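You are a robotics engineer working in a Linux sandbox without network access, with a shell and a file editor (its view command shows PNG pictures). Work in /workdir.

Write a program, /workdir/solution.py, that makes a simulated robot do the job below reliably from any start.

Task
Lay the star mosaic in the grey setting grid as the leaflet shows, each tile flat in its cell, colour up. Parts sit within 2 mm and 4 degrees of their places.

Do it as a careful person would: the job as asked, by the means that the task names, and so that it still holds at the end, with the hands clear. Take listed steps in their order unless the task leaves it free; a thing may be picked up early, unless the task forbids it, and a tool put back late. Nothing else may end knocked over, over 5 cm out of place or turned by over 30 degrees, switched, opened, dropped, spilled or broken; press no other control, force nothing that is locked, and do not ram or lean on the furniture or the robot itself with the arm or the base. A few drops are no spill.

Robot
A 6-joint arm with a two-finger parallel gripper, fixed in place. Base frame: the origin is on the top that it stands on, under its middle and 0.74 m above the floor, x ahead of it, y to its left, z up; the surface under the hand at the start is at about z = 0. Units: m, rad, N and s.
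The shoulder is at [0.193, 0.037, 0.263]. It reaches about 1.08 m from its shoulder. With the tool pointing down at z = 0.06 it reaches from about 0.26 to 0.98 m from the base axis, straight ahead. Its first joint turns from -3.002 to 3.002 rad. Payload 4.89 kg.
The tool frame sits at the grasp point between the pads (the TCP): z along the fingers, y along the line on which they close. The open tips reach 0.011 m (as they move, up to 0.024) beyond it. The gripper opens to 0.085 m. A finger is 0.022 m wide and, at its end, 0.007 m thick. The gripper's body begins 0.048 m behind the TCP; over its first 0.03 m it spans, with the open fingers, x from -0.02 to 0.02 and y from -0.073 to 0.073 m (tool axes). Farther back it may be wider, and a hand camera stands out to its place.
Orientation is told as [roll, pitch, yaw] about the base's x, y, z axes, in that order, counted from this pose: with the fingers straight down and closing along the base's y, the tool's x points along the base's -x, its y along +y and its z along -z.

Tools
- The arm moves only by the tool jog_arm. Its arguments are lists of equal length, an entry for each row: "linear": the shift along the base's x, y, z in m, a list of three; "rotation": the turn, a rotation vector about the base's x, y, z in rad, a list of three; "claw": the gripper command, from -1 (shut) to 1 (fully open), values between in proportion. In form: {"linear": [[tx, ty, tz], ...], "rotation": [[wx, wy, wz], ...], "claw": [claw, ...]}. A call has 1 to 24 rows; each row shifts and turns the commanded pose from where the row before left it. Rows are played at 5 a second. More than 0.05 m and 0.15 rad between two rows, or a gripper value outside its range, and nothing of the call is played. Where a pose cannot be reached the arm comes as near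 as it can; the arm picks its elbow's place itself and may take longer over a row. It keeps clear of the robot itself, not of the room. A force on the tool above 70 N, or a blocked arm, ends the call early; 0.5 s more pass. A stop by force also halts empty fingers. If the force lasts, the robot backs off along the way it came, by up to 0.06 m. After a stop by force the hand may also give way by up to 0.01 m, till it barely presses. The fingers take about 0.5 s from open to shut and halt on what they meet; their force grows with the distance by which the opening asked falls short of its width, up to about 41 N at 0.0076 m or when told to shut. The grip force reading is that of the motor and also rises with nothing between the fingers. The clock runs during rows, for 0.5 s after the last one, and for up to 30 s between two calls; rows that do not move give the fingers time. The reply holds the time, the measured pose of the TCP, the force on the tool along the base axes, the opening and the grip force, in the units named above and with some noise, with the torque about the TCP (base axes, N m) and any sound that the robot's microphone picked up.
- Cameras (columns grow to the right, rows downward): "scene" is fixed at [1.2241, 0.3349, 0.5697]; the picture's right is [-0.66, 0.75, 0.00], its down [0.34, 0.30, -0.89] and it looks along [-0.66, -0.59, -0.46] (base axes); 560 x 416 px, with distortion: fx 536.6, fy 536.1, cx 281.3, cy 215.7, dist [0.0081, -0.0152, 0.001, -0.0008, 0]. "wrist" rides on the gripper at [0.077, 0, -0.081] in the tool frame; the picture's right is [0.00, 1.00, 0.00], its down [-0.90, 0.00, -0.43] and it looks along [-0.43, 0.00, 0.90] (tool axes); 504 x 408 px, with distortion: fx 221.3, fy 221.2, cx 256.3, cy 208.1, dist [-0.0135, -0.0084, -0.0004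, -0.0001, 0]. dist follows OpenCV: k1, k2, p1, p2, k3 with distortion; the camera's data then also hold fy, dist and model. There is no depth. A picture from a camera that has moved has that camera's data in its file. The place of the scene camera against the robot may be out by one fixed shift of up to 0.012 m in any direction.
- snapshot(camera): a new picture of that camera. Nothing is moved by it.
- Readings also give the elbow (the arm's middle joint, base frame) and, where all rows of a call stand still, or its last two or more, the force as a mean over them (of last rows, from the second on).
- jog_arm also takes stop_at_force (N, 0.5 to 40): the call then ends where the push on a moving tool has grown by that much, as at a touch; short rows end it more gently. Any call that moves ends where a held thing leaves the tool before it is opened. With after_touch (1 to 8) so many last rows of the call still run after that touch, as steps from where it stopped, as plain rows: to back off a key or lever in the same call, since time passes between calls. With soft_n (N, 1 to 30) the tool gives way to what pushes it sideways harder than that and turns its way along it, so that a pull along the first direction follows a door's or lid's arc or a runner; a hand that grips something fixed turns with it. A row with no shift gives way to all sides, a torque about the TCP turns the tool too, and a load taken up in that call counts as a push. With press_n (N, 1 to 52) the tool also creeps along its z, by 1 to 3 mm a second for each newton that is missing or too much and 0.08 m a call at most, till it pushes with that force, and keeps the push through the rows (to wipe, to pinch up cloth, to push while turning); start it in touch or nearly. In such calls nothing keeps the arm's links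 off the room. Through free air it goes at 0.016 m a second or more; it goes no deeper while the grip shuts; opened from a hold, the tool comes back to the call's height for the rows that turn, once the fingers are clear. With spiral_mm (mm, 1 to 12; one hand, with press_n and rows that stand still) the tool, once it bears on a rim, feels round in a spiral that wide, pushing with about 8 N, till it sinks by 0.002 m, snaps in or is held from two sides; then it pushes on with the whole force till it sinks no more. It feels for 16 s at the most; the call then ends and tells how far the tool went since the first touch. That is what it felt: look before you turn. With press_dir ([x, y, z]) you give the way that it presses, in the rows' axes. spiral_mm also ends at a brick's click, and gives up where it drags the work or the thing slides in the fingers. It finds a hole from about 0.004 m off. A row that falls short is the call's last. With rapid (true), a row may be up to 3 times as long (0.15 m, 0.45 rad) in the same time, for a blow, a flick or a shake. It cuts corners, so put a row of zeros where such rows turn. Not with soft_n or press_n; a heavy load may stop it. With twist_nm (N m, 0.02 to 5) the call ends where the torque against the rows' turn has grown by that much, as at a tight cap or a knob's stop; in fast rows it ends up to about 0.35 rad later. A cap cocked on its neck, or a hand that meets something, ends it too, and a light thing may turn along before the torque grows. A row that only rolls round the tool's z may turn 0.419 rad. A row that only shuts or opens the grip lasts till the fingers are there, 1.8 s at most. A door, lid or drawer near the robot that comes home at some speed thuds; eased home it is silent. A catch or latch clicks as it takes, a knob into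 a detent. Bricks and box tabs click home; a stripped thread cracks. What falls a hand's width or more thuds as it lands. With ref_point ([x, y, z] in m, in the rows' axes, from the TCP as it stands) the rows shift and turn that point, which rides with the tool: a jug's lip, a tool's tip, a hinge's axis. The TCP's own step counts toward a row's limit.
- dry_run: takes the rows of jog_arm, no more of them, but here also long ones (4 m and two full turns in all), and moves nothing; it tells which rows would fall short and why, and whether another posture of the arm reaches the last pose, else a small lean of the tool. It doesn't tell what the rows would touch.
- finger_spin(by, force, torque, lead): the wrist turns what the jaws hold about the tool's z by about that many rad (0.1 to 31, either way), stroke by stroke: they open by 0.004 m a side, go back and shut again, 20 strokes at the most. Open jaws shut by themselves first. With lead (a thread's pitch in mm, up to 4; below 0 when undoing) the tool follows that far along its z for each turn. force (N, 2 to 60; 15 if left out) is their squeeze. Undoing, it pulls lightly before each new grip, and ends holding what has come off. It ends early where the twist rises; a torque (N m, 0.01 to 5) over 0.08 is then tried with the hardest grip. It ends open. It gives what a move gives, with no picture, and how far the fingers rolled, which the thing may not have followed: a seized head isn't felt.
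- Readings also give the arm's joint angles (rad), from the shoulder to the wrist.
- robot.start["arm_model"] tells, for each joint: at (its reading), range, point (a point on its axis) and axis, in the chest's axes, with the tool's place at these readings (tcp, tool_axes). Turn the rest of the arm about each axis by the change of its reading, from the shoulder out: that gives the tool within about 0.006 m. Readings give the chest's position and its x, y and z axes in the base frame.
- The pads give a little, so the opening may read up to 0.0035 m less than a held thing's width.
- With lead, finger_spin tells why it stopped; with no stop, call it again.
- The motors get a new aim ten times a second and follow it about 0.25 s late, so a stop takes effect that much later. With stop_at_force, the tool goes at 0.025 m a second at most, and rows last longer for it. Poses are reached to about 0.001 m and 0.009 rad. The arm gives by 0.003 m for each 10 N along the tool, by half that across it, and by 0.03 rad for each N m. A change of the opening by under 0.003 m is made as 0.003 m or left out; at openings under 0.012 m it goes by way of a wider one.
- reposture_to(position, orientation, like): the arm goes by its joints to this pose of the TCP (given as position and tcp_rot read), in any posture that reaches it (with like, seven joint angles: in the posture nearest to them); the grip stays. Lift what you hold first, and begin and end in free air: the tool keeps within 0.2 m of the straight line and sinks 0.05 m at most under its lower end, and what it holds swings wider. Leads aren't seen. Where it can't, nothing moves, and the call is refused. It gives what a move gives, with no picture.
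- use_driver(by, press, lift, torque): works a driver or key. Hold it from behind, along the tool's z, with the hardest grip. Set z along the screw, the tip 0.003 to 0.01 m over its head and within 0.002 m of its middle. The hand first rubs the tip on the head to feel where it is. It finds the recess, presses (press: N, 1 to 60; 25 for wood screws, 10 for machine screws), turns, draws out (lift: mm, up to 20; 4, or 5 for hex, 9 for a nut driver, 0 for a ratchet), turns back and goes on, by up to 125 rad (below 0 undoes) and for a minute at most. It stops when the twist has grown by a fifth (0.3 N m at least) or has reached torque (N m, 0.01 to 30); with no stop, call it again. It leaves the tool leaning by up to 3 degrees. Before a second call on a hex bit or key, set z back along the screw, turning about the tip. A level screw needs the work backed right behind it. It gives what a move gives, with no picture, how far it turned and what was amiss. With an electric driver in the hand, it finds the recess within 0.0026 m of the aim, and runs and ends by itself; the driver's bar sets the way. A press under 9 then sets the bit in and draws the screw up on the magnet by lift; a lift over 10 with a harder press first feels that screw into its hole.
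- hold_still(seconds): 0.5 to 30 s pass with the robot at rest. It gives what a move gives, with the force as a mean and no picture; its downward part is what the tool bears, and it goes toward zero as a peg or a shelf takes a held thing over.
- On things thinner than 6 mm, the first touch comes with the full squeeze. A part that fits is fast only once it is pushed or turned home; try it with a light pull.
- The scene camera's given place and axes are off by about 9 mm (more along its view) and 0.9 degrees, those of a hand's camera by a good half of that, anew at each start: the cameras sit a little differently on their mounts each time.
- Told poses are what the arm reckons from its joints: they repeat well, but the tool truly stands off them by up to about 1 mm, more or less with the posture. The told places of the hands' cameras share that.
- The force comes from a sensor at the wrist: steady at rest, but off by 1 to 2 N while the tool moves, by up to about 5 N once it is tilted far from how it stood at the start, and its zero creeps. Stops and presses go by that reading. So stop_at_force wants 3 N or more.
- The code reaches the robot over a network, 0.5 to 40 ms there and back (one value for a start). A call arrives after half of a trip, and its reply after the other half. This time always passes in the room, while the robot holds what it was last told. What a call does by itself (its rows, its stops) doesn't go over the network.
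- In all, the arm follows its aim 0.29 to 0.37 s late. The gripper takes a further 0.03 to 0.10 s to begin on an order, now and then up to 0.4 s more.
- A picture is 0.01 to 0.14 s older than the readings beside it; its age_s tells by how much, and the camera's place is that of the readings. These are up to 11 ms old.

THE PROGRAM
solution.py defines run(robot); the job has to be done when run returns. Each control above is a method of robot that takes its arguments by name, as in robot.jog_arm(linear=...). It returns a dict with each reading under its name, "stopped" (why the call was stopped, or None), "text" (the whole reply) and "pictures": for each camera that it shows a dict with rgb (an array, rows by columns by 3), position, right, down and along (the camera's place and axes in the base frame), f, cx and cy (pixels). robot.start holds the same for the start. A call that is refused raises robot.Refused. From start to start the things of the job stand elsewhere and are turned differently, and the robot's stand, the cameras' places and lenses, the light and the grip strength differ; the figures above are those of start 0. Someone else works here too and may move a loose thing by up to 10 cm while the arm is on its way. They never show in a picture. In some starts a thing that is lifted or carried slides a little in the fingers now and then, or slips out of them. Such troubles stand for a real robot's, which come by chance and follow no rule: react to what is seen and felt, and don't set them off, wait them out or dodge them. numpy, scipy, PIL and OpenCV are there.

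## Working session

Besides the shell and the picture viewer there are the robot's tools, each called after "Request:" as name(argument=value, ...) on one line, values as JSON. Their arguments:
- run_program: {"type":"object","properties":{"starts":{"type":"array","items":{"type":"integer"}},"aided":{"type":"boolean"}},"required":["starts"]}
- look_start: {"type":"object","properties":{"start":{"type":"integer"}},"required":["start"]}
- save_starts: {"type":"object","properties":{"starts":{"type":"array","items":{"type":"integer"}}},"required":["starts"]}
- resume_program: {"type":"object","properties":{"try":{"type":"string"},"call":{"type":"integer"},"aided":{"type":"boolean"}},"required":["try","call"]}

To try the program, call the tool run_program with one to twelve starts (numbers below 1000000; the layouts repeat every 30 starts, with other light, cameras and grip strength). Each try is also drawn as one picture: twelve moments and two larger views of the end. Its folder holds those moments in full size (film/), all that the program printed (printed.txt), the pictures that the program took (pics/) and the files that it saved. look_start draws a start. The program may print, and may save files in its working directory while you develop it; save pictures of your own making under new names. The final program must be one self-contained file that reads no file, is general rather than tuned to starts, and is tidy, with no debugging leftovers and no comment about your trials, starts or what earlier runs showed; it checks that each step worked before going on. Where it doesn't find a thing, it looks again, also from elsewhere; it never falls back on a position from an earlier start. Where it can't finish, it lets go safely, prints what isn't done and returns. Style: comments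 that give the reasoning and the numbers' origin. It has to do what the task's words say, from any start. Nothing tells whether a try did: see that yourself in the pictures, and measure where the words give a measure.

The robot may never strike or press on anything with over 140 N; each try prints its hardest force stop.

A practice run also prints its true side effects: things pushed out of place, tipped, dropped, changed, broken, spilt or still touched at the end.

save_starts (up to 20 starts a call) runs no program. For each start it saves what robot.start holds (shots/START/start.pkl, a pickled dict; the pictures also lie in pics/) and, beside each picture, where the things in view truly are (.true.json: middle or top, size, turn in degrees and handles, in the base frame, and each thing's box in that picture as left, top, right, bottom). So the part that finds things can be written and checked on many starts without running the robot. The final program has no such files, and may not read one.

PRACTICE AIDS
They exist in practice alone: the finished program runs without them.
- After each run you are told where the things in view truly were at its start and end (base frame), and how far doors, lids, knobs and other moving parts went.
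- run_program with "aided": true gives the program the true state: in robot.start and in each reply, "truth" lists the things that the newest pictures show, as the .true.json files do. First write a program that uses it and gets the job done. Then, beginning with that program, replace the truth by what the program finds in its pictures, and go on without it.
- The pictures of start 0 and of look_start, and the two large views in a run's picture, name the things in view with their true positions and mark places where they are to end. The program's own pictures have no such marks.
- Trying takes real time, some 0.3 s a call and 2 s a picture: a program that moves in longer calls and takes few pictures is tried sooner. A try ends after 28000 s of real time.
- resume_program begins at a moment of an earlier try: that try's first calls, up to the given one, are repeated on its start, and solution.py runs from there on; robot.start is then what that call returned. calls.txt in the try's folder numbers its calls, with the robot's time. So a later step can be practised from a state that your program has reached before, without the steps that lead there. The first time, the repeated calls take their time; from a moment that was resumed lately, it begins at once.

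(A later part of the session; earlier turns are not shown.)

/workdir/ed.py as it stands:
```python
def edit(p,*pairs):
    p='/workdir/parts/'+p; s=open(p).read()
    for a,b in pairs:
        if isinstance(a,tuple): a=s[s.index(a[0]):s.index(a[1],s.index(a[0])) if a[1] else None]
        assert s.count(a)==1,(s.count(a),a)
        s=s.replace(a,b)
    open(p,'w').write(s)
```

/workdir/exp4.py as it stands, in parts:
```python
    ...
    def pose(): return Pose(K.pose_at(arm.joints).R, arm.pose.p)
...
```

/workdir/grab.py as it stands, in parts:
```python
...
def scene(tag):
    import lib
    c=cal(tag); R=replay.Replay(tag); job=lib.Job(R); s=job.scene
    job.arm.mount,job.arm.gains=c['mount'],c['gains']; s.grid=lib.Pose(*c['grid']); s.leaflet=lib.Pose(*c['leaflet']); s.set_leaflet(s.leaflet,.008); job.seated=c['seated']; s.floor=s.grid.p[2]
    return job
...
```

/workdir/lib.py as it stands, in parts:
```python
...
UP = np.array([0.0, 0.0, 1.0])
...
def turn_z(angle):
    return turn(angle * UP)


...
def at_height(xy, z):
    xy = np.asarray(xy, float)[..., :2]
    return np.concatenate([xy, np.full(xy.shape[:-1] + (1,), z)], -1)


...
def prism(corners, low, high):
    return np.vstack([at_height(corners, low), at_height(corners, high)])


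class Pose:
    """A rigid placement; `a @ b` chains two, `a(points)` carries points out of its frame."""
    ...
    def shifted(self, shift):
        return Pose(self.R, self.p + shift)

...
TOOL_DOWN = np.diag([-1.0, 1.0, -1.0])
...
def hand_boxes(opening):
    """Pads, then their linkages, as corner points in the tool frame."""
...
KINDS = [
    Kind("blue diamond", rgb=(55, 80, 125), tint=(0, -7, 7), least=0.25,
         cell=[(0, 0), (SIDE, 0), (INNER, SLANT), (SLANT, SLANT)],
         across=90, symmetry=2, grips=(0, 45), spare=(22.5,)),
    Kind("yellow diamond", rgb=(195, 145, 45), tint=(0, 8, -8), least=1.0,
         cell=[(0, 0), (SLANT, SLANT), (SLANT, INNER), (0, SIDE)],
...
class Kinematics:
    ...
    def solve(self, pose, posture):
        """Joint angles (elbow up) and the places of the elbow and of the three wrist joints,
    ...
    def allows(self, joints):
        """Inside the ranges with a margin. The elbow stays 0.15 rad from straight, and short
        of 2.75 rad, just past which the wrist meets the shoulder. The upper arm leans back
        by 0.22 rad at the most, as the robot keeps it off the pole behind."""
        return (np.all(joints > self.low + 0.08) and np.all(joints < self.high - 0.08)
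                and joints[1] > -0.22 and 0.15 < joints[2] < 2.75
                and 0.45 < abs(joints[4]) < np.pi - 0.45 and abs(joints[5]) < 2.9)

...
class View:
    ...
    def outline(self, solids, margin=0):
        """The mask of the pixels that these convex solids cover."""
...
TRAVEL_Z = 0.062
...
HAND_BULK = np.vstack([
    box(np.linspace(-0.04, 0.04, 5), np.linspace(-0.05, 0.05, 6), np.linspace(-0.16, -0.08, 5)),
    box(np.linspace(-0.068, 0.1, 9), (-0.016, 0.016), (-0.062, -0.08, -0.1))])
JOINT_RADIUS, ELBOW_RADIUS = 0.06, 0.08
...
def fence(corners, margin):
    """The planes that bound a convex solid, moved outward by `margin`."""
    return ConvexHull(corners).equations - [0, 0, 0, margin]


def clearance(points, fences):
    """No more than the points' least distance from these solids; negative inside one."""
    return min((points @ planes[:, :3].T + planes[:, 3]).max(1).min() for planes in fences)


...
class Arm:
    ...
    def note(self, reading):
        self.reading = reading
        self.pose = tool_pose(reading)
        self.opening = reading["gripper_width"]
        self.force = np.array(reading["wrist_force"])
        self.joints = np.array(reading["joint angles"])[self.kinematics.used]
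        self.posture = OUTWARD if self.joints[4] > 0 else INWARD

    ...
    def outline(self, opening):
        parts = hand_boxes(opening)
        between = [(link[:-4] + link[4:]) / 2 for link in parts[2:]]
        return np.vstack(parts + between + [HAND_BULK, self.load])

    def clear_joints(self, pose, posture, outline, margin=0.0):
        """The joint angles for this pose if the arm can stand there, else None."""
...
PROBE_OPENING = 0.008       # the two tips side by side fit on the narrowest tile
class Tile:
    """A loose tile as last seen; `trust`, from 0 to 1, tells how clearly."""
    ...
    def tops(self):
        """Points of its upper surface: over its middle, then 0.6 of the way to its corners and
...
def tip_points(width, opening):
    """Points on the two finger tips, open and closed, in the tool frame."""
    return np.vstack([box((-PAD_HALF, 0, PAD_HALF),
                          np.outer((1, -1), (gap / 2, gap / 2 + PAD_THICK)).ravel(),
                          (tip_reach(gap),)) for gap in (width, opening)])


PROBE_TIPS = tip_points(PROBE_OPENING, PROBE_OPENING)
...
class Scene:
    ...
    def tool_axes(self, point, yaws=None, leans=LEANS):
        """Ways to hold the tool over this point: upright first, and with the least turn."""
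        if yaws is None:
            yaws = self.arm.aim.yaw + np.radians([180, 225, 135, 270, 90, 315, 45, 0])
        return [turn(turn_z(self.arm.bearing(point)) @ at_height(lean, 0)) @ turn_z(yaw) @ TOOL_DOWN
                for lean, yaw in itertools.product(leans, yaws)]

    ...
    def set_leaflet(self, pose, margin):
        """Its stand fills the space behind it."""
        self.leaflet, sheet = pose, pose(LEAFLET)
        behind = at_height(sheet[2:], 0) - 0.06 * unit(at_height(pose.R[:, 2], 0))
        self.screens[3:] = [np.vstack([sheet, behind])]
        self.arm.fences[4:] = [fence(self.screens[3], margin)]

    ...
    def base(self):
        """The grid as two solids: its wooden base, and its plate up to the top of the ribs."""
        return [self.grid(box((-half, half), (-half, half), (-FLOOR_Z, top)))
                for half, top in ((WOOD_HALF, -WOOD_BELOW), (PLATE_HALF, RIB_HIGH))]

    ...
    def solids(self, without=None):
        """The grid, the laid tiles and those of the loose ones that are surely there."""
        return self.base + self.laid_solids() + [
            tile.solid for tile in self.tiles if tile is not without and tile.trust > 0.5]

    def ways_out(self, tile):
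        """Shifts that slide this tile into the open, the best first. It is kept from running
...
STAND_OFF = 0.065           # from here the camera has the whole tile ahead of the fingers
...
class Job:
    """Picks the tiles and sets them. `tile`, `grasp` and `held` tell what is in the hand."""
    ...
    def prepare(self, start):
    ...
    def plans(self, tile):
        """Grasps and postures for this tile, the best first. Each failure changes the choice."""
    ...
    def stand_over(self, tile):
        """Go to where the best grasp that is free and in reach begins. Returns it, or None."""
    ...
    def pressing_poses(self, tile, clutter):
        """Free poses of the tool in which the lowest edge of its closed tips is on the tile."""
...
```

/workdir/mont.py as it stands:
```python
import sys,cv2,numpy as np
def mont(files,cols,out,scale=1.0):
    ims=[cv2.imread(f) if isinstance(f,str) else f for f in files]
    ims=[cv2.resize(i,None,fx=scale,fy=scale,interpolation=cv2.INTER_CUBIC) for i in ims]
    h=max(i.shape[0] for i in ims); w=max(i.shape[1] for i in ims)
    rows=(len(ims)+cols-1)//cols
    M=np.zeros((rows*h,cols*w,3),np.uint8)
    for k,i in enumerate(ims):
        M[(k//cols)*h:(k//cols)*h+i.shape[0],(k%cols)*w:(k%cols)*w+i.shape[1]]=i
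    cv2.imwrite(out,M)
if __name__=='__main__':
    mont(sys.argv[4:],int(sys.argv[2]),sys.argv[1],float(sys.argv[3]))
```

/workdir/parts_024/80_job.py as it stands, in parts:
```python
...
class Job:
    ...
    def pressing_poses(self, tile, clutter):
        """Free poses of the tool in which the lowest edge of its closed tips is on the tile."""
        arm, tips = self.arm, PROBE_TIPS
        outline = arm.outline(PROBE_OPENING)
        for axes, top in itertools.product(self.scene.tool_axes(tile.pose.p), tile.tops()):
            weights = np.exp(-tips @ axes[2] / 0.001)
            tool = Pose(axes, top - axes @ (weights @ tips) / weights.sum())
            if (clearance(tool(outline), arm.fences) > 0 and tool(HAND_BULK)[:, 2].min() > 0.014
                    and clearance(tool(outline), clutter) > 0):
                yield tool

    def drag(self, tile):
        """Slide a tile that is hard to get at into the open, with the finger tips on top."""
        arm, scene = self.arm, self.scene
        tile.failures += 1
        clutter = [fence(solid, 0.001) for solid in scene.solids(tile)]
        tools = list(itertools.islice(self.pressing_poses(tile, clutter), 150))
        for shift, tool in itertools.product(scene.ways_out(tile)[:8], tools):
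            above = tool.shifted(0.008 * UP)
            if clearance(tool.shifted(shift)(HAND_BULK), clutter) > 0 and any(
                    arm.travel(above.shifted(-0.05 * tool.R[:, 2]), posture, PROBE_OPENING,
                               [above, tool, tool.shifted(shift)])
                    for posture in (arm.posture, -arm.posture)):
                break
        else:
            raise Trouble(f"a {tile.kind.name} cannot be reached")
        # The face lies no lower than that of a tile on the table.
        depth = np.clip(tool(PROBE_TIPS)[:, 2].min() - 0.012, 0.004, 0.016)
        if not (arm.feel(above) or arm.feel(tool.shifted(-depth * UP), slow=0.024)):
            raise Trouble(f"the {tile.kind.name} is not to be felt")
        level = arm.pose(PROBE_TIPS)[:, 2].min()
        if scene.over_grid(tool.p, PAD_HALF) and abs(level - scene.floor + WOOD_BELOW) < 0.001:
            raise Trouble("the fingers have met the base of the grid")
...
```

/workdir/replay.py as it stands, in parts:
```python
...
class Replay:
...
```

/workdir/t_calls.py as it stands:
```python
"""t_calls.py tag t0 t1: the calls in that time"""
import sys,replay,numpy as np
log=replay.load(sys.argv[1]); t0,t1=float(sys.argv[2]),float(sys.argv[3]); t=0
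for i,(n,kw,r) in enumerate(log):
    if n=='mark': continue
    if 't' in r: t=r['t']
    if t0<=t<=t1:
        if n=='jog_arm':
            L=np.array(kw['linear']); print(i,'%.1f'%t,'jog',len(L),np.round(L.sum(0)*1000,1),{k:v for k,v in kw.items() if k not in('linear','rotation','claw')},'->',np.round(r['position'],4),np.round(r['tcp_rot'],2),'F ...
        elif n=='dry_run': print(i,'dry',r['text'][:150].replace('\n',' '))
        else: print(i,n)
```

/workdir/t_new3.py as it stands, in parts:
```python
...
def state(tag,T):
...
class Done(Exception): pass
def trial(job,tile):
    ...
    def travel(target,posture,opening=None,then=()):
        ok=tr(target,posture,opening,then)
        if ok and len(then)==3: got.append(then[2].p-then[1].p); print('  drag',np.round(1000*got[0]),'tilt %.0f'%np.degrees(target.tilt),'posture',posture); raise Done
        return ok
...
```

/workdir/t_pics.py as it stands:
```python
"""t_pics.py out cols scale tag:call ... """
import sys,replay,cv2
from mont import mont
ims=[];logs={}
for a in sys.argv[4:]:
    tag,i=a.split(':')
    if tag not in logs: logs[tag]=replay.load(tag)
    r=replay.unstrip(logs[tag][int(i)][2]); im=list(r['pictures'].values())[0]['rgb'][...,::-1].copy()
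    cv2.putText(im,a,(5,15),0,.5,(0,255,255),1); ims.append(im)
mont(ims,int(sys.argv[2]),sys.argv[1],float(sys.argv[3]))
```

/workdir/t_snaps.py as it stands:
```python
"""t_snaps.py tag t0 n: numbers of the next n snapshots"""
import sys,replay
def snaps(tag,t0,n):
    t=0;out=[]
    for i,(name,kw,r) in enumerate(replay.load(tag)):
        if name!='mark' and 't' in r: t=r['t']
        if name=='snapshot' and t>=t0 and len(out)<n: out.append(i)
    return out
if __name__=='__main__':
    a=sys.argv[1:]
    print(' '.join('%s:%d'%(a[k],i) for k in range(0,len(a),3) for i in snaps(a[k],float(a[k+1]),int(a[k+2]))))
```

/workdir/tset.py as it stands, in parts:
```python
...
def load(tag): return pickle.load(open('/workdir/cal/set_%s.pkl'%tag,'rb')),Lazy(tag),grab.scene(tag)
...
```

```bash
cd /workdir; export OMP_NUM_THREADS=1; cat > /tmp/w.py <<'EOF'
from t_new3 import *
job=state('024_start196',749); s,arm=job.scene,job.arm
tile=min(s.tiles,key=lambda t:np.linalg.norm(t.pose.p[:2]-[.044,-.256]))
print([(t.kind.name,np.round(t.pose.p,3),round(np.degrees(t.pose.yaw))) for t in s.tiles], arm.kinematics.shoulder, arm.kinematics.aside)
def why(pose,posture,outline):
    sol=arm.kinematics.solve(pose,posture)
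    if sol is None: return 'noIK'
    j,(elbow,*wrist)=sol; k=arm.kinematics
    if not k.allows(j): return 'joint'+''.join(c for c,b in zip('LH1245',(np.any(j<k.low+.08),np.any(j>k.high-.08),j[1]<=-.22,not .15<j[2]<2.75,not .45<abs(j[4])<np.pi-.45,abs(j[5])>=2.9)) if b)
    links=np.vstack([np.linspace(elbow,wrist[0],5),wrist])
    for n,f in enumerate(arm.fences):
        if clearance(pose(outline),[f])<=0: return 'hand%d'%n
    for n,f in enumerate(arm.fences):
        if clearance(links,[f])<=JOINT_RADIUS: return 'link%d'%n
    if clearance(elbow[None],arm.fences)<=ELBOW_RADIUS: return 'elbow'
    if links[:,2].min()<=TRAVEL_Z+JOINT_RADIUS: return 'low'
    return 'ok'
clutter=[fence(x,.001) for x in s.solids(tile)]
C=collections.Counter()
for g,post in job.plans(tile):
    tool=tile.pose@g.tool
    shallow = tool.shifted(min(0, 0.002 - g.give) * tool.R[:, 2])
    fingers = shallow(tip_points(g.width, g.opening)); rest = tool(np.vstack(hand_boxes(g.opening)[2:] + [HAND_BULK]))
    if clearance(np.vstack([fingers, rest]), clutter) < 0 or rest[:, 2].min() < 0.014: C[post,'clutter']+=1; continue
    o=arm.outline(g.opening); w=(why(tool,post,o),why(tool.shifted(-STAND_OFF*tool.R[:,2]),post,o)); C[(post,)+w]+=1
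    if w==('ok','ok'): print('ok',post,round(g.cost,2),round(np.degrees(tool.tilt)),np.round(tool.R[:,2],2),np.round(arm.kinematics.solve(tool,post)[0],2))
for k,v in sorted(C.items(),key=str): print(k,v)
trial(job,tile)
EOF
timeout 550 python /tmp/w.py; timeout 100 python t_calls.py 024_start196 749 762 | cut -c1-200
```

```text
time
[('green bar', array([ 0.252, -0.376,  0.018]), 89), ('green bar', array([ 0.192, -0.376,  0.019]), -88), ('green bar', array([ 0.01 , -0.41 ,  0.015]), 35), ('red square', array([ 0.044, -0.257,  0.025]), -103), ('green bar', array([ 0.131, -0.376,  0.025]), -93)] [5.99e-02 1.00e-04 2.63e-01] 0.13400534999999997
(-1, 'clutter') 25
(-1, 'elbow', 'jointL') 3
(-1, 'elbow', 'link3') 1
(-1, 'hand1', 'elbow') 2
(-1, 'hand1', 'hand1') 48
(-1, 'hand1', 'joint5') 1
(-1, 'hand1', 'jointL') 6
(-1, 'hand1', 'link3') 25
(-1, 'hand1', 'noIK') 4
(-1, 'hand1', 'ok') 17
(-1, 'joint2', 'noIK') 2
(-1, 'joint5', 'joint5') 1
(-1, 'joint5', 'jointH5') 2
(-1, 'joint5', 'jointL5') 1
(-1, 'joint5', 'jointLH5') 1
(-1, 'jointH5', 'jointH5') 1
(-1, 'jointH5', 'jointLH5') 2
(-1, 'jointL', 'jointL') 1
(-1, 'jointL', 'jointL5') 1
(-1, 'jointL5', 'jointH5') 1
(-1, 'jointL5', 'jointL5') 1
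(-1, 'jointLH5', 'jointH5') 2
(-1, 'jointLH5', 'jointLH5') 2
(-1, 'link3', 'joint5') 1
(-1, 'link3', 'link3') 12
(-1, 'noIK', 'noIK') 16
(-1, 'ok', 'jointL') 5
(1, 'clutter') 25
(1, 'hand1', 'hand1') 13
(1, 'hand1', 'jointL') 1
(1, 'hand1', 'link3') 11
(1, 'hand1', 'ok') 15
(1, 'joint2', 'ok') 2
(1, 'joint5', 'joint5') 1
(1, 'joint5', 'jointH5') 3
(1, 'jointH2', 'hand1') 4
(1, 'jointH2', 'joint12') 2
(1, 'jointH2', 'joint2') 5
(1, 'jointH2', 'jointH12') 18
(1, 'jointH2', 'jointH2') 17
(1, 'jointH2', 'jointH25') 1
(1, 'jointH2', 'jointL2') 2
(1, 'jointH2', 'jointLH12') 2
(1, 'jointH2', 'noIK') 2
(1, 'jointH2', 'ok') 2
(1, 'jointH25', 'joint25') 1
(1, 'jointH5', 'jointH5') 3
(1, 'jointL', 'jointL') 1
(1, 'jointLH12', 'noIK') 4
(1, 'jointLH2', 'jointL') 1
(1, 'link3', 'joint5') 1
(1, 'link3', 'link3') 27
(1, 'noIK', 'jointH12') 2
(1, 'noIK', 'noIK') 18
red square [ 0.0438 -0.257   0.0246] [0. 0. 1.]
  grasp None 0.5s
  a red square cannot be reached
  2.0s
493 749.0 jog 5 [ 0.  0. 22.] {} -> [ 0.5082 -0.3603  0.0864] [-0.    0.   -1.62] F [0.1, -0.7, -0.5] w 0.0086 None
494 dry every row is in reach
495 752.8 jog 14 [-432.4   73.9   46.3] {} -> [ 0.0758 -0.2864  0.1324] [-0.29  0.   -1.62] F [0.3, -0.3, -0.8] w 0.085 None
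496 snapshot
497 dry every row is in reach
498 756.1 jog 12 [15.4  7.1 -3. ] {} -> [ 0.0908 -0.2798  0.1291] [-0.45 -0.4  -2.31] F [-0.9, 0.5, -1.9] w 0.085 None
499 snapshot
500 759.2 jog 2 [0. 0. 0.] {} -> [ 0.0908 -0.2799  0.1292] [-0.45 -0.4  -2.31] F [-1.1, 0.6, -1.9] w 0.085 None
501 760.7 jog 4 [0. 0. 0.] {} -> [ 0.0908 -0.2799  0.1292] [-0.45 -0.4  -2.31] F [-1.0, 0.4, -1.8] w 0.085 None
502 dry every row is in reach
```

```bash
cd /workdir; export OMP_NUM_THREADS=1; cat > /tmp/w2.py <<'EOF'
exec(open('/tmp/w.py').read().split("C=collections")[0])
C=collections.Counter(); o=arm.outline(PROBE_OPENING)
tools=list(job.pressing_poses(tile,clutter)); print(len(tools))
for n,tool in enumerate(tools):
    for post in (1,-1):
        above=tool.shifted(.008*UP)
        w=(why(tool,post,o),why(above.shifted(-.05*tool.R[:,2]),post,o)); C[(post,)+w]+=1
        if w==('ok','ok') and C[(post,)+w]%6==1: print(n,post,round(np.degrees(tool.tilt)),np.round(tool.R[:,2],2),np.round(arm.kinematics.solve(tool,post)[0],2))
print(sorted(C.items(),key=lambda e:-e[1])[:12], C[1,'ok','ok'],C[-1,'ok','ok'])
print(np.round(s.ways_out(tile)[:8]*1000)); print(arm.kinematics.low,arm.kinematics.high)
EOF
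timeout 550 python /tmp/w2.py
```

```text
[('green bar', array([ 0.252, -0.376,  0.018]), 89), ('green bar', array([ 0.192, -0.376,  0.019]), -88), ('green bar', array([ 0.01 , -0.41 ,  0.015]), 35), ('red square', array([ 0.044, -0.257,  0.025]), -103), ('green bar', array([ 0.131, -0.376,  0.025]), -93)] [5.99e-02 1.00e-04 2.63e-01] 0.13400534999999997
662
193 1 34 [-0.56  0.04 -0.83] [-1.58  0.43  2.7   3.1   2.17 -2.3 ]
193 -1 34 [-0.56  0.04 -0.83] [-1.58  0.6   2.18 -0.41 -2.17  0.84]
262 1 36 [-0.39  0.45 -0.8 ] [-1.76  0.34  2.51  2.42  2.06 -0.03]
268 1 36 [-0.39  0.45 -0.8 ] [-1.68  0.37  2.44  2.34  2.03 -0.74]
271 -1 36 [-0.39  0.45 -0.8 ] [-1.75  0.77  2.   -0.8  -2.06  2.34]
274 1 36 [-0.39  0.45 -0.8 ] [-1.71  0.33  2.52  2.4   2.04 -0.76]
277 -1 36 [-0.39  0.45 -0.8 ] [-1.68  0.8   1.93 -0.87 -2.03 -2.31]
280 1 36 [-0.39  0.45 -0.8 ] [-1.75  0.35  2.5   2.42  2.06  0.77]
283 -1 36 [-0.39  0.45 -0.8 ] [-1.71  0.77  2.02 -0.81 -2.04 -2.33]
286 1 36 [-0.39  0.45 -0.8 ] [-1.69  0.36  2.44  2.34  2.03 -1.53]
289 -1 36 [-0.39  0.45 -0.8 ] [-1.76  0.76  2.01 -0.8  -2.06  1.54]
292 1 36 [-0.39  0.45 -0.8 ] [-1.72  0.32  2.53  2.4   2.04 -1.56]
295 -1 36 [-0.39  0.45 -0.8 ] [-1.69  0.79  1.94 -0.87 -2.03 -1.53]
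298 1 36 [-0.39  0.45 -0.8 ] [-1.76  0.34  2.51  2.42  2.06  1.54]
301 -1 36 [-0.39  0.45 -0.8 ] [-1.72  0.76  2.03 -0.8  -2.04 -1.56]
304 1 36 [-0.39  0.45 -0.8 ] [-1.68  0.37  2.44  2.34  2.03 -2.31]
307 -1 36 [-0.39  0.45 -0.8 ] [-1.75  0.77  2.   -0.8  -2.06  0.77]
310 1 36 [-0.39  0.45 -0.8 ] [-1.71  0.33  2.52  2.4   2.04 -2.33]
313 -1 36 [-0.39  0.45 -0.8 ] [-1.68  0.8   1.93 -0.87 -2.03 -0.74]
316 1 36 [-0.39  0.45 -0.8 ] [-1.75  0.35  2.5   2.42  2.06  2.34]
319 -1 36 [-0.39  0.45 -0.8 ] [-1.71  0.77  2.02 -0.81 -2.04 -0.76]
325 -1 36 [-0.39  0.45 -0.8 ] [-1.76  0.76  2.01 -0.8  -2.06 -0.03]
468 1 49 [-0.27  0.71 -0.66] [-1.74  0.47  2.28  1.97  1.96  0.04]
474 1 49 [-0.27  0.71 -0.66] [-1.75  0.47  2.27  1.96  1.97 -0.75]
480 1 49 [-0.27  0.71 -0.66] [-1.75  0.49  2.23  1.95  1.97 -0.75]
486 1 49 [-0.27  0.71 -0.66] [-1.72  0.46  2.29  1.96  1.95  0.85]
492 1 49 [-0.27  0.71 -0.66] [-1.77  0.48  2.26  1.97  1.99 -1.55]
500 1 49 [-0.27  0.71 -0.66] [-1.77  0.46  2.3   1.99  1.98 -1.55]
508 1 49 [-0.27  0.71 -0.66] [-1.74  0.48  2.25  1.95  1.96  1.61]
514 1 49 [-0.27  0.71 -0.66] [-1.78  0.45  2.32  2.    1.99 -2.35]
520 1 49 [-0.27  0.71 -0.66] [-1.78  0.49  2.25  1.96  1.99  2.37]
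602 1 49 [-0.5   0.56 -0.66] [-1.67  0.46  2.34  2.15  2.15  0.15]
608 1 49 [-0.5   0.56 -0.66] [-1.6   0.46  2.34  2.1   2.11  0.22]
614 1 49 [-0.5   0.56 -0.66] [-1.65  0.45  2.4   2.18  2.14 -0.62]
620 1 49 [-0.5   0.56 -0.66] [-1.66  0.47  2.34  2.15  2.15  0.95]
626 1 49 [-0.5   0.56 -0.66] [-1.63  0.45  2.36  2.13  2.13 -1.38]
632 1 49 [-0.5   0.56 -0.66] [-1.64  0.47  2.32  2.12  2.13 -1.39]
638 1 49 [-0.5   0.56 -0.66] [-1.59  0.44  2.37  2.12  2.11  1.79]
644 1 49 [-0.5   0.56 -0.66] [-1.63  0.46  2.35  2.14  2.13 -2.16]
650 1 49 [-0.5   0.56 -0.66] [-1.63  0.48  2.32  2.12  2.13 -2.17]
[((1, 'link3', 'link3'), 376), ((1, 'ok', 'ok'), 171), ((-1, 'jointL', 'jointL'), 155), ((-1, 'ok', 'jointL'), 108), ((-1, 'link3', 'link3'), 98), ((-1, 'jointL', 'jointH'), 90), ((-1, 'ok', 'ok'), 64), ((-1, 'link3', 'jointL'), 55), ((-1, 'jointL5', 'jointL5'), 35), ((1, 'jointL5', 'jointL5'), 29), ((1, 'jointH2', 'joint2'), 26), ((-1, 'elbow', 'jointL'), 16)] 171 64
[[ -9. -29.   0.]
 [-26. -31.   0.]
 [-22. -34.   0.]
 [-13. -27.   0.]
 [-37. -34.   0.]
 [-41. -29.   0.]
 [ -5. -30.   0.]
 [-53. -28.   0.]]
[-2.96706 -1.65806  0.03491 -1.15192 -2.96706 -3.05433] [2.96706 1.95477 2.86234 4.76475 2.96706 3.05433]
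```

```bash
cd /workdir; export OMP_NUM_THREADS=1; cat > /tmp/e.py <<'EOF'
from ed import edit
edit('80_job.py',
(('''        """Free poses of the tool in which the lowest edge''','''    def drag('''),
'''        """Free poses of the tool, with the arm's posture, in which the lowest edge of the
        closed tips is on the tile."""
        arm, tips = self.arm, PROBE_TIPS
        outline = arm.outline(PROBE_OPENING)
        for axes, top in itertools.product(self.scene.tool_axes(tile.pose.p), tile.tops()):
            weights = np.exp(-tips @ axes[2] / 0.001)
            tool = Pose(axes, top - axes @ (weights @ tips) / weights.sum())
            if tool(HAND_BULK)[:, 2].min() > 0.014 and clearance(tool(outline), clutter) > 0:
                yield from ((tool, posture) for posture in (arm.posture, -arm.posture) if all(
                    arm.clear_joints(tool.shifted(-back * axes[:, 2]), posture, outline) is not None
                    for back in (0, 0.05)))

'''),
('''        for shift, tool in itertools.product(scene.ways_out(tile)[:8], tools):
            above = tool.shifted(0.008 * UP)
            if clearance(tool.shifted(shift)(HAND_BULK), clutter) > 0 and any(
                    arm.travel(above.shifted(-0.05 * tool.R[:, 2]), posture, PROBE_OPENING,
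                               [above, tool, tool.shifted(shift)])
                    for posture in (arm.posture, -arm.posture)):
                break
''','''        for shift, (tool, posture) in itertools.product(scene.ways_out(tile)[:8], tools):
            above, end = tool.shifted(0.008 * UP), tool.shifted(shift)
            if clearance(end(HAND_BULK), clutter) > 0 and arm.travel(
                    above.shifted(-0.05 * tool.R[:, 2]), posture, PROBE_OPENING, [above, tool, end]):
                break
'''))
EOF
python /tmp/e.py; sh build.sh; timeout 200 python t_new3.py 024_start196 749 .044 -.256; cat grab.py hook.py; ls cal | wc -l; ls runs | sed 's/_start/ /' | awk '$1>=20{print $2%30": "$1"_start"$2}' | sort -n | awk -F: '{a[$1]=a[$1] $2} END{for(k=0;k<30;k++) print k,a[k]}'
```

```text
red square [ 0.0438 -0.257   0.0246] [0. 0. 1.]
  grasp None 0.6s
  drag [-26. -31.   0.] tilt 34 posture 1
  1.6s
red square [ 0.0181 -0.2876  0.0246] [0. 0. 1.]
  grasp (False, 1.59, 23) 0.2s
"""grab.py tag: cache the calibration of a run -> cal/tag.pkl ; views(tag) gives {call: View}"""
import sys,pickle,os,hook,replay,numpy as np
def cal(tag):
    f='/workdir/cal/%s.pkl'%tag
    if not os.path.exists(f):
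        import glob,types
        src=open(glob.glob('/workdir/runs/%s*/solution.py'%tag)[0]).read()
        m=types.ModuleType('sol'); exec(compile(src,'sol','exec'),m.__dict__); m.dbg=lambda *a:None
        R=replay.Replay(tag); job=m.Job(R); job.prepare(R.start); s=job.scene
        os.makedirs('/workdir/cal',exist_ok=True)
        pickle.dump(dict(mount=job.arm.mount,gains=job.arm.gains,grid=(s.grid.R,s.grid.p),leaflet=(s.leaflet.R,s.leaflet.p),screens=s.screens,seated=job.seated,calls=R.i+1,
            tiles=[(m.KINDS.index(t.kind),t.pose.R,t.pose.p,t.trust) for t in s.tiles]),open(f,'wb'))
    return pickle.load(open(f,'rb'))
def views(tag,only=None):
    import lib
    c=cal(tag); out={}; log=replay.load(tag); reading=log[0][2]
    for i,(n,kw,r) in enumerate(log):
        if n=='snapshot':
            if only is None or i in only: out[i]=lib.View(replay.unstrip(r)['pictures']['wrist'],reading,c['mount'],c['gains']); out[i].t=reading['t']
        elif n!='mark' and 'position' in r: reading=r
    return out
def scene(tag):
    import lib
    c=cal(tag); R=replay.Replay(tag); job=lib.Job(R); s=job.scene
    job.arm.mount,job.arm.gains=c['mount'],c['gains']; s.grid=lib.Pose(*c['grid']); s.leaflet=lib.Pose(*c['leaflet']); s.set_leaflet(s.leaflet,.008); job.seated=c['seated']; s.floor=s.grid.p[2]
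    return job
if __name__=='__main__':
    for t in sys.argv[1:]: print(t,cal(t)['calls'])
"""replay a run with its own solution.py up to robot time T, returning the Job"""
import sys,glob,types,replay,numpy as np
def upto(tag,T,quiet=True,patch=None):
    src=open(glob.glob('/workdir/runs/%s*/solution.py'%tag)[0]).read()
    m=types.ModuleType('sol'); exec(compile(src,'sol','exec'),m.__dict__)
    m.dbg=(lambda *a:None) if quiet else print
    R=replay.Replay(tag); job=m.Job(R); views=[]
    look=m.Arm.look
    def hooked(self):
        v=look(self); v.t=self.reading['t']; views.append(v)
        if v.t>=T: raise replay.End('time')
        return v
    m.Arm.look=hooked
    try: job.prepare(R.start); job.lay_all()
    except replay.End as e: print(e)
    return m,job,views
46
0  023_start150
1  020_start61 023_start151 024_start181
2  024_start182
3  020_start123 023_start153
4  020_start124 023_start154
5  020_start125 023_start155
6  023_start156
7  021_start127 024_start187
8  020_start128 023_start158
9  024_start189
10  021_start130 022_start130 023_start160
11  020_start131 023_start161
12  020_start72 024_start192
13  020_start133 021_start133 022_start133 023_start163
14  020_start74 023_start164
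15  021_start135 023_start165
16  021_start136 024_start196
17  020_start107 021_start107 024_start197
18  021_start138
19  021_start139 024_start199
20  021_start140 022_start140
21  020_start111
22  024_start202
23  021_start143
24  024_start204
25 
26  024_start206
27  021_start147
28 
29  020_start149 021_start149 022_start149 024_start209
```

```bash
cd /workdir; export OMP_NUM_THREADS=1; ls runs | grep "start\(85\|115\|88\|55\|58\)$"; cat > t_cover.py <<'EOF'
"""t_cover.py n tags..: can every tile be planned for, where it lies and moved by up to 10 cm?"""
import sys,os,pickle,glob,types,time,replay,lib,numpy as np
from lib import *
lib.dbg=lambda *a:None
def layout(tag):
    f='/workdir/cal/lay_%s.pkl'%tag
    if not os.path.exists(f):
        src=open(glob.glob('/workdir/runs/%s/solution.py'%tag)[0]).read()
        m=types.ModuleType('sol'); exec(compile(src,'sol','exec'),m.__dict__); m.dbg=lambda *a:None
        R=replay.Replay(tag); job=m.Job(R); job.prepare(R.start); s=job.scene
        start={k:v for k,v in R.start.items() if k!='pictures'}
        pickle.dump(dict(start=start,grid=(s.grid.R,s.grid.p),leaflet=(s.leaflet.R,s.leaflet.p),boards=getattr(s,'boards',[]),seated=job.seated,
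            reading={k:v for k,v in job.arm.reading.items() if k!='pictures'},tiles=[(m.KINDS.index(t.kind),t.pose.R,t.pose.p,t.trust) for t in s.tiles]),open(f,'wb'))
    d=pickle.load(open(f,'rb')); job=Job(types.SimpleNamespace(start=d['start'])); s,arm=job.scene,job.arm
    s.grid=Pose(*d['grid']); s.set_leaflet(Pose(*d['leaflet']),.008); s.boards=d['boards']; job.seated=d['seated']; s.floor=s.grid.p[2]
    s.tiles=[Tile(KINDS[k],Pose(R,p),t) for k,R,p,t in d['tiles'] if t>.45]
    arm.in_reach=lambda *a:True
    def mv(path,opening=None,step=0): arm.aim=arm.pose=path[-1]; arm.joints=arm.kinematics.solve(arm.aim,arm.posture)[0]
    def cp(p):
        arm.posture=p; b=np.clip(arm.joints[0],-1.2,1.2); mv([Pose(turn_z(b-p*np.pi/2)@TOOL_DOWN,at_height(arm.kinematics.shoulder,.2)+.4*turn_z(b)[:,0])]); return True
    def reset(): arm.note(d['reading']); arm.aim=arm.pose
    arm.move,arm.change_posture,job.reset=mv,cp,reset
    return job
class Done(Exception): pass
def rest(s,tile):
    on=any(clearance(tile.pose.p[None],[fence(prism(b,-1,1),0)])<0 for b in s.boards) or not s.boards
    tile.pose=Pose(tile.pose.R,at_height(tile.pose.p,.0247 if on else .0158))
def solve(job,tile):
    arm=job.arm; out=''
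    for _ in range(6):
        job.reset(); g=job.stand_over(tile)
        if g: return out+('U' if g.upright else 'F')
        tr=arm.travel; got=[]
        def travel(target,posture,opening=None,then=()):
            ok=tr(target,posture,opening,then)
            if ok and len(then)==3: got.append(then[2].p-then[1].p); raise Done
            return ok
        arm.travel=travel
        try: job.drag(tile)
        except Trouble: out+='x'
        except Done: out+='d'; tile.pose=tile.pose.shifted(got[0]); rest(job.scene,tile)
        arm.travel=tr
        if out.endswith('xx'): break
    return out+'!'
def free(s,tile,others):
    pts=np.vstack([tile.pose(tile.kind.rim),tile.pose.p]); pts=at_height(pts,.012)
    sol=[prism(o.solid,-1,1) for o in others]+[prism(s.base[0],-1,1),s.screens[0],s.screens[3]]
    return clearance(pts,[fence(x,.002) for x in sol])>0
if __name__=='__main__':
  for tag in sys.argv[2:]:
    try: job=layout(tag)
    except Exception as e: print(tag,'ERR',repr(e)[:80]); continue
    s=job.scene; rng=np.random.default_rng(1); all_=sorted(s.tiles,key=lambda t:(KINDS.index(t.kind),-t.trust)); line=''; bad=[]; n=0
    for k,t in enumerate(all_):
        others=all_[k+1:]; a=Tile(t.kind,t.pose,1); rest(s,a); s.tiles=others+[a]; r=solve(job,a); line+=r+' '
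        if '!' in r: bad.append(('AT',t.kind.name[:5],np.round(t.pose.p[:2],3).tolist(),r))
        for _ in range(int(sys.argv[1])):
            b=Tile(t.kind,Pose(turn_z(rng.uniform(-.5,.5))@t.pose.R,t.pose.p+rng.uniform(.04,.1)*turn_z(rng.uniform(0,6.3))[:,0]),1)
            if not free(s,b,others): continue
            rest(s,b); p=b.pose.p; s.tiles=others+[b]; r=solve(job,b); n+=1
            if '!' in r: bad.append((t.kind.name[:5],np.round(p[:2],3).tolist(),r))
    print(tag,int(tag.split('start')[1])%30,line,'| moved',n,bad,flush=True)
EOF
(timeout 2400 python t_cover.py 5 023_start150 024_start181 024_start182 023_start153 023_start154 023_start155 023_start156 024_start187 023_start158 024_start189 023_start160 023_start161 024_start192 023_start163 > /tmp/c1.txt 2>&1 &) ; timeout 570 python t_cover.py 5 024_start196 023_start164 023_start165 024_start197 024_start199 022_start140 020_start111 024_start202 021_start143 024_start204 024_start206 021_start147 024_start209 > /tmp/c2.txt 2>&1; cat /tmp/c1.txt /tmp/c2.txt
```

```text
018_start85
018_start88
019_start115
023_start150 0 U U U F U F U U U U U U U U F U U U U F  | moved 66 [('green', [-0.006, -0.378], 'dddddd!')]
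024_start181 1 U U U F U F U U U U U U U F U U U U U U  | moved 75 [('red s', [0.116, -0.168], 'xx!')]
024_start182 2 U U U U U U U U U U F F U U U U U U U U  | moved 75 []
023_start153 3 U U U U U U U F U U F U U U U F F F U  | moved 76 []
023_start154 4 U U U U U U U U U U U F U F F F U U U  | moved 67 [('red s', [0.071, -0.191], 'xx!'), ('red s', [0.106, -0.148], 'xx!'), ('red s', [0.001, -0.215], 'xx!')]
023_start155 5 U U U F U U U U U U U F U F F U U F U  | moved 70 [('red s', [0.008, -0.186], 'xx!'), ('red s', [0.126, -0.19], 'xx!'), ('green', [-0.003, -0.336], 'dddddd!')]
023_start156 6 U U U F U F U U U U U U U F U U U U  | moved 60 []
024_start187 7 U F U U U U U U U U U U U F U U U U F  | moved 66 []
023_start158 8 U U U F U U U U U U U U F F U U F U U U  | moved 72 []
024_start189 9 U U U U U U U U U U U F U U U U U U U U  | moved 78 [('white', [0.123, 0.085], 'xx!')]
023_start160 10 U F U U U U U F U U U F U U U U F U U  | moved 66 [('red s', [0.084, -0.18], 'xx!')]
023_start161 11 U U U F F U U U U U U U U U U F U U F U  | moved 74 []
024_start192 12 U U U U U U U U U U U U U U U U U U U U  | moved 78 []
024_start196 16 U U U F U U U U U U U U dF F U U U U U F  | moved 74 [('red s', [0.061, -0.195], 'xx!'), ('green', [-0.049, -0.329], 'dddddd!')]
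023_start164 14 U U F U U U F U F U U F U U U U U F  | moved 65 [('red s', [0.086, -0.178], 'xx!'), ('green', [-0.002, -0.331], 'dddddd!')]
023_start165 15 F U U U U U U U U U U U U U F U U U U F  | moved 70 []
024_start197 17 U U U U U U U F U U U U U U U U U U  | moved 67 []
024_start199 19 U U U U U U U U U U U U U F F U F U F  | moved 65 [('red s', [0.076, -0.187], 'xx!')]
022_start140 20 U U U U U U U U U U U U U F F F F U U F  | moved 71 []
020_start111 21 U U F U U U U U U U F F U F U U U U U U  | moved 79 [('white', [0.932, -0.628], 'xx!')]
024_start202 22 U U U U U U F U U U F U U U U U U U U U  | moved 73 [('white', [0.128, 0.064], 'xx!')]
021_start143 23 U U U F U F U U U U U F U U U F U U U  | moved 65 []
024_start204 24 U U U U U U U U U U U U F U U U U U U U  | moved 71 []
024_start206 26 U U U U U U U U U F U U U U U U U U U  | moved 68 []
021_start147 27 U U U F U U U U U U U U F F U F F F U U F  | moved 75 [('red s', [0.054, -0.209], 'dddddx!')]
024_start209 29 U U U U U U U U U U U U U F F F U U U U  | moved 68 []
```

```bash
cd /workdir; export OMP_NUM_THREADS=1; grep -B14 -A12 "blocked" runs/024_start197/dbg.txt | cut -c1-200 | grep -v "note body\|score"; echo; awk '/^green bar/{f=1} f' runs/024_start209/dbg.txt | cut -c1-130 | grep -v "note body\|score\|held\|cell\|inspect" | head -60
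```

```text
   body 0.59 n1 tilt 70 low 27 | settled 0.53 n1 0.14
   follow 0.43 2 tilt 84
   body 0.49 n2 tilt 148 low 8 | settled 0.00 n0 0.23
  drag [37. 93.  0.] tilt 0 touch -8.2 level 28.3 [-1.1 -1.3  4.2]
  dragged True [3. 7. 2.] [-0.7  1.9  3.8]
white triangle at [0.229 0.062 0.035] t=747 f2 1.00
   follow 0.29 1 tilt 72
   body 0.59 n1 tilt 57 low 36 | settled 0.55 n1 0.19
   follow 0.35 2 tilt 63
   body 0.55 n2 tilt 160 low 8 | settled 0.00 n0 0.41
  drag [   4. -240.    0.] tilt 17 touch -4.1 level 27.4 [ 0.  -1.2  4.8]
  dragged True [ 0. -1.  1.] [-0.2 -1.1  1.8]
white triangle at [0.224 0.055 0.033] t=768 f3 1.00
TROUBLE the arm did not get through: stopped in row 12: the arm was blocked (arm near the robot's body); the commanded pose is now the measured one
white triangle at [0.224 0.055 0.033] t=774 f3 1.00
   follow 0.69 1 tilt 41
   body 0.53 n1 tilt 106 low 6 | settled 0.00 n0 0.33
   follow 0.63 1 tilt 62
   body 0.43 n2 tilt 0 low 37 | settled 0.49 n2 0.22
   body 0.38 n2 tilt 180 low 27 | settled 0.00 n0 0.27
   body 0.36 n2 tilt 138 low 13 | settled 0.00 n0 0.13
   body 0.06 n2 tilt 119 low 51 | settled 0.42 n1 -0.04
   body 0.39 n2 tilt 180 low 7 | settled 0.00 n0 0.26
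   follow 0.46 1 tilt 75

green bar at [ 0.138 -0.485  0.015] t=691 f0 0.82
   try 1.00 0.93 1 tilt 11 low -0.9
   follow 0.86 2 tilt 11
  grip  1 cost 1.19 0.0179 31.0 [-0.4 -0.1 -0.2] tilt 11
  park [ 0.1   -0.548  0.016] True -0.6 tilt 0 face 0 
green bar at [ 0.1   -0.548  0.015] t=736 f0 1.00
   try 1.00 0.92 1 tilt 0 low -0.2
  felt -0.3 top 15.5 fit 0.87
  grip up 1 cost 0.00 0.0179 27.0 [ 0.1 -0.6  0.1] tilt 0
  stop True [-0.08 -0.07 10.57] 0.1
  SEAT 0.0 
green bar at [ 0.243 -0.427  0.021] t=767 f0 0.80
   try 1.00 0.91 1 tilt 0 low 8.4
  felt 0.4 top 24.8 fit 0.90
  grip up 1 cost 0.00 0.0179 27.3 [0.1 0.4 0.1] tilt 0
green bar at [ 0.342 -0.213  0.02 ] t=791 f0 1.00
   body 0.53 n1 tilt 180 low 21 | settled 0.00 n0 0.53
   follow 0.00 0 tilt 0
   body 0.60 n2 tilt 0 low 9 | settled 0.84 n2 0.45
   follow 0.78 2 tilt 0
   body 0.80 n1 tilt 15 low -11 | settled 0.87 n1 0.58
   follow 0.67 2 tilt 8
   body 0.79 n2 tilt 0 low 7 | settled 0.79 n2 0.75
  felt 0.6 top 24.7 fit 0.86
TROUBLE a finger met something beside the green bar
green bar at [ 0.3   -0.301  0.025] t=813 f1 1.00
   body 0.86 n1 tilt 0 low 9 | settled 0.87 n1 0.83
   follow 0.84 2 tilt 0
  felt 0.5 top 24.7 fit 0.90
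TROUBLE a finger met something beside the green bar
green bar at [ 0.258 -0.343  0.025] t=839 f0 0.84
   try 1.00 0.87 1 tilt 0 low 8.2
  felt 0.6 top 24.8 fit 0.84
  grip up 1 cost 0.00 0.0179 26.5 [-0.4 -0.3  0.3] tilt 0
green bar at [ 0.258 -0.343  0.02 ] t=856 f0 1.00
   try 1.00 0.87 1 tilt 0 low 8.5
  felt 0.2 top 24.7 fit 0.85
  grip up 1 cost 0.00 0.0179 28.1 [ 0.3  0.5 -0. ] tilt 0
  stop True [-0.    0.1  10.03] 0.6
  SEAT -0.2 
green bar at [ 0.301 -0.3    0.025] t=890 f2 1.00
   body 0.78 n1 tilt 0 low 9 | settled 0.67 n1 0.76
   follow 0.77 2 tilt 7
   body 0.82 n2 tilt 0 low 9 | settled 0.85 n2 0.67
  drag [-12.  28.   0.] tilt 0 touch -0.3 level 24.8 [1.2 0.6 5.9]
  dragged False [-11.  26.   1.] [ 3.6 -2.6  5.3]
green bar at [ 0.289 -0.273  0.025] t=910 f3 1.00
   body 0.85 n1 tilt 0 low 9 | settled 0.85 n1 0.83
   follow 0.88 2 tilt 0
  felt 0.6 top 24.9 fit 0.92
TROUBLE a finger met something beside the green bar
green bar at [ 0.291 -0.278  0.025] t=937 f4 1.00
   body 0.69 n1 tilt 7 low 12 | settled 0.70 n1 0.54
   follow 0.60 2 tilt 0
   body 0.72 n2 tilt 8 low 6 | settled 0.78 n2 0.62
  felt 0.7 top 24.6 fit 0.82
TROUBLE a finger met something beside the green bar
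green bar at [ 0.291 -0.278  0.024] t=956 f0 0.58
   try 1.00 0.89 1 tilt 0 low 8.1
   follow 0.82 2 tilt 0
```

```bash
cd /workdir; export OMP_NUM_THREADS=1; timeout 200 python t_pics.py v/a.png 4 0.95 $(python t_snaps.py 024_start209 795 3 024_start209 813 1 024_start197 728 1 024_start197 747 2 024_start197 774 1); awk '/^green bar/{f=1} f' runs/024_start209/dbg.txt | cut -c1-130 | grep -v "note body\|score\|held\|cell\|inspect" | sed -n 60,80p; awk '/^white tri/{f=1} /^red sq/{f=0} f' runs/024_start197/dbg.txt | grep -v "note body\|score\|held\|cell\|inspect\|follow\|body\|try" | cut -c1-110 | sed -n 12,60p; timeout 100 python t_calls.py 024_start209 805 813 | cut -c1-200
```

```text
   follow 0.82 2 tilt 0
  drag [-30. -74.   0.] tilt 0 touch -0.0 level 24.6 [1.6 0.1 3.8]
  dragged True [ -5. -11.   2.] [ 1.4 -2.3  4. ]
green bar at [ 0.282 -0.293  0.025] t=993 f1 1.00
   try 0.99 0.91 1 tilt 0 low 8.8
   follow 0.87 2 tilt 0
  felt -0.0 top 24.6 fit 0.87
  grip up -1 cost 0.00 0.0179 30.0 [ 0.  -0.8 -0.5] tilt 0
  stop True [-0.3   0.06 10.08] 3.8
  SEAT -0.1 
green bar at [ 0.316 -0.275  0.025] t=1033 f5 1.00
   try 1.00 0.87 1 tilt 0 low 8.5
   follow 0.90 2 tilt 0
  grip  1 cost 1.00 0.0179 26.3 [0.  0.2 0. ] tilt 0
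  park [0.375 0.177 0.016] True -0.9 tilt 0 face 0 
green bar at [0.374 0.177 0.015] t=1085 f0 1.00
   try 1.00 0.85 1 tilt 0 low -0.5
  felt 0.6 top 16.1 fit 0.84
  grip up 1 cost 0.00 0.0179 26.7 [ 0.1 -0.   0.7] tilt 0
  stop True [ 0.2   0.09 10.91] -2.2
  SEAT 0.1 
  grip up -1 cost 0.00 0.0279 32.5 [ 0.2  0.2 -0.4] tilt 0
  stop True [0.24 0.11 9.  ] 6.2
  SEAT -0.1 
white triangle at [0.053 0.394 0.022] t=578 f0 0.72
  grip  1 cost 2.49 0.0284 32.1 [-0.3  0.2  0. ] tilt 20
  park [0.124 0.382 0.016] True 10.1 tilt 23 face 0 
white triangle at [0.125 0.382 0.026] t=621 f0 1.00
   white 1.05 68
  felt 1.3 top 24.8 fit 0.96
  grip up 1 cost 0.00 0.0279 32.1 [ 0.3  0.3 -0.5] tilt 0
white triangle at [0.123 0.381 0.02 ] t=638 f0 1.00
   white 1.05 68
  felt -0.4 top 24.7 fit 0.99
  grip up 1 cost 0.00 0.0279 31.6 [ 0.1 -0.2 -0.1] tilt 0
  stop True [-0.16  0.49  9.88] 4.6
  SEAT -0.0 
white triangle at [0.265 0.024 0.025] t=685 f0 0.40
  drag [10. 89.  0.] tilt 0 touch -8.4 level 28.2 [-1.2 -0.4  4. ]
  dragged True [0. 1. 2.] [0.1 1.4 5. ]
white triangle at [0.242 0.061 0.024] t=724 f1 1.00
  drag [37. 93.  0.] tilt 0 touch -8.2 level 28.3 [-1.1 -1.3  4.2]
  dragged True [3. 7. 2.] [-0.7  1.9  3.8]
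white triangle at [0.229 0.062 0.035] t=747 f2 1.00
  drag [   4. -240.    0.] tilt 17 touch -4.1 level 27.4 [ 0.  -1.2  4.8]
  dragged True [ 0. -1.  1.] [-0.2 -1.1  1.8]
white triangle at [0.224 0.055 0.033] t=768 f3 1.00
white triangle at [0.224 0.055 0.033] t=774 f3 1.00
  GONE
white triangle at [0.153 0.131 0.028] t=821 f0 0.51
  drag [-115.  111.    0.] tilt 34 touch 1.4 level 12.9 [-0.2 -1.6  3.8]
  dragged False [-115.  111.    0.] [-0.7 -1.1  0.4]
white triangle at [0.039 0.238 0.014] t=848 f1 1.00
  grip  1 cost 3.00 0.0161 26.5 [-0.1  0.2  0.2] tilt 22
  park [ 0.379 -0.199  0.022] True -0.7 tilt 49 face 45 R
white triangle at [ 0.364 -0.202  0.015] t=898 f0 1.00
   white 0.87 68
  grip  1 cost 1.79 0.0288 32.2 [ 0.3 -0.2 -0.4] tilt 8
  park [ 0.322 -0.25   0.016] True 0.7 tilt 8 face 0 
white triangle at [ 0.322 -0.25   0.017] t=949 f0 1.00
   white 1.19 68
  felt -13.5 top 15.6 fit 0.55
  grip up -1 cost 0.00 0.0279 32.2 [ 0.2 -0.  -0.7] tilt 0
  stop True [-0.44  0.73  9.28] -1.0
  SEAT -0.1 
499 807.4 jog 14 [  0.   -0.1 -66.2] {'stop_at_force': 4} -> [ 0.3005 -0.301   0.049 ] [ 0.    0.   -0.81] F [1.7, 0.0, 0.5] w 0.0019 stopped in row 9: the force on the tool changed by as much as was 
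500 808.5 jog 2 [-0.3  0.1  4. ] {} -> [ 0.2997 -0.3009  0.053 ] [ 0.    0.   -0.81] F [1.4, 0.1, -0.5] w 0.0293 None
501 810.2 jog 10 [  0.2   0.  -14. ] {'stop_at_force': 4} -> [ 0.2999 -0.301   0.0481] [ 0.    0.   -0.81] F [1.5, -0.5, 0.9] w 0.0293 stopped in row 6: the force on the tool changed by as much as was
502 811.6 jog 2 [0. 0. 0.] {} -> [ 0.2999 -0.301   0.0481] [ 0.   0.  -0.8] F [1.6, -0.1, 0.2] w 0.0353 None
```

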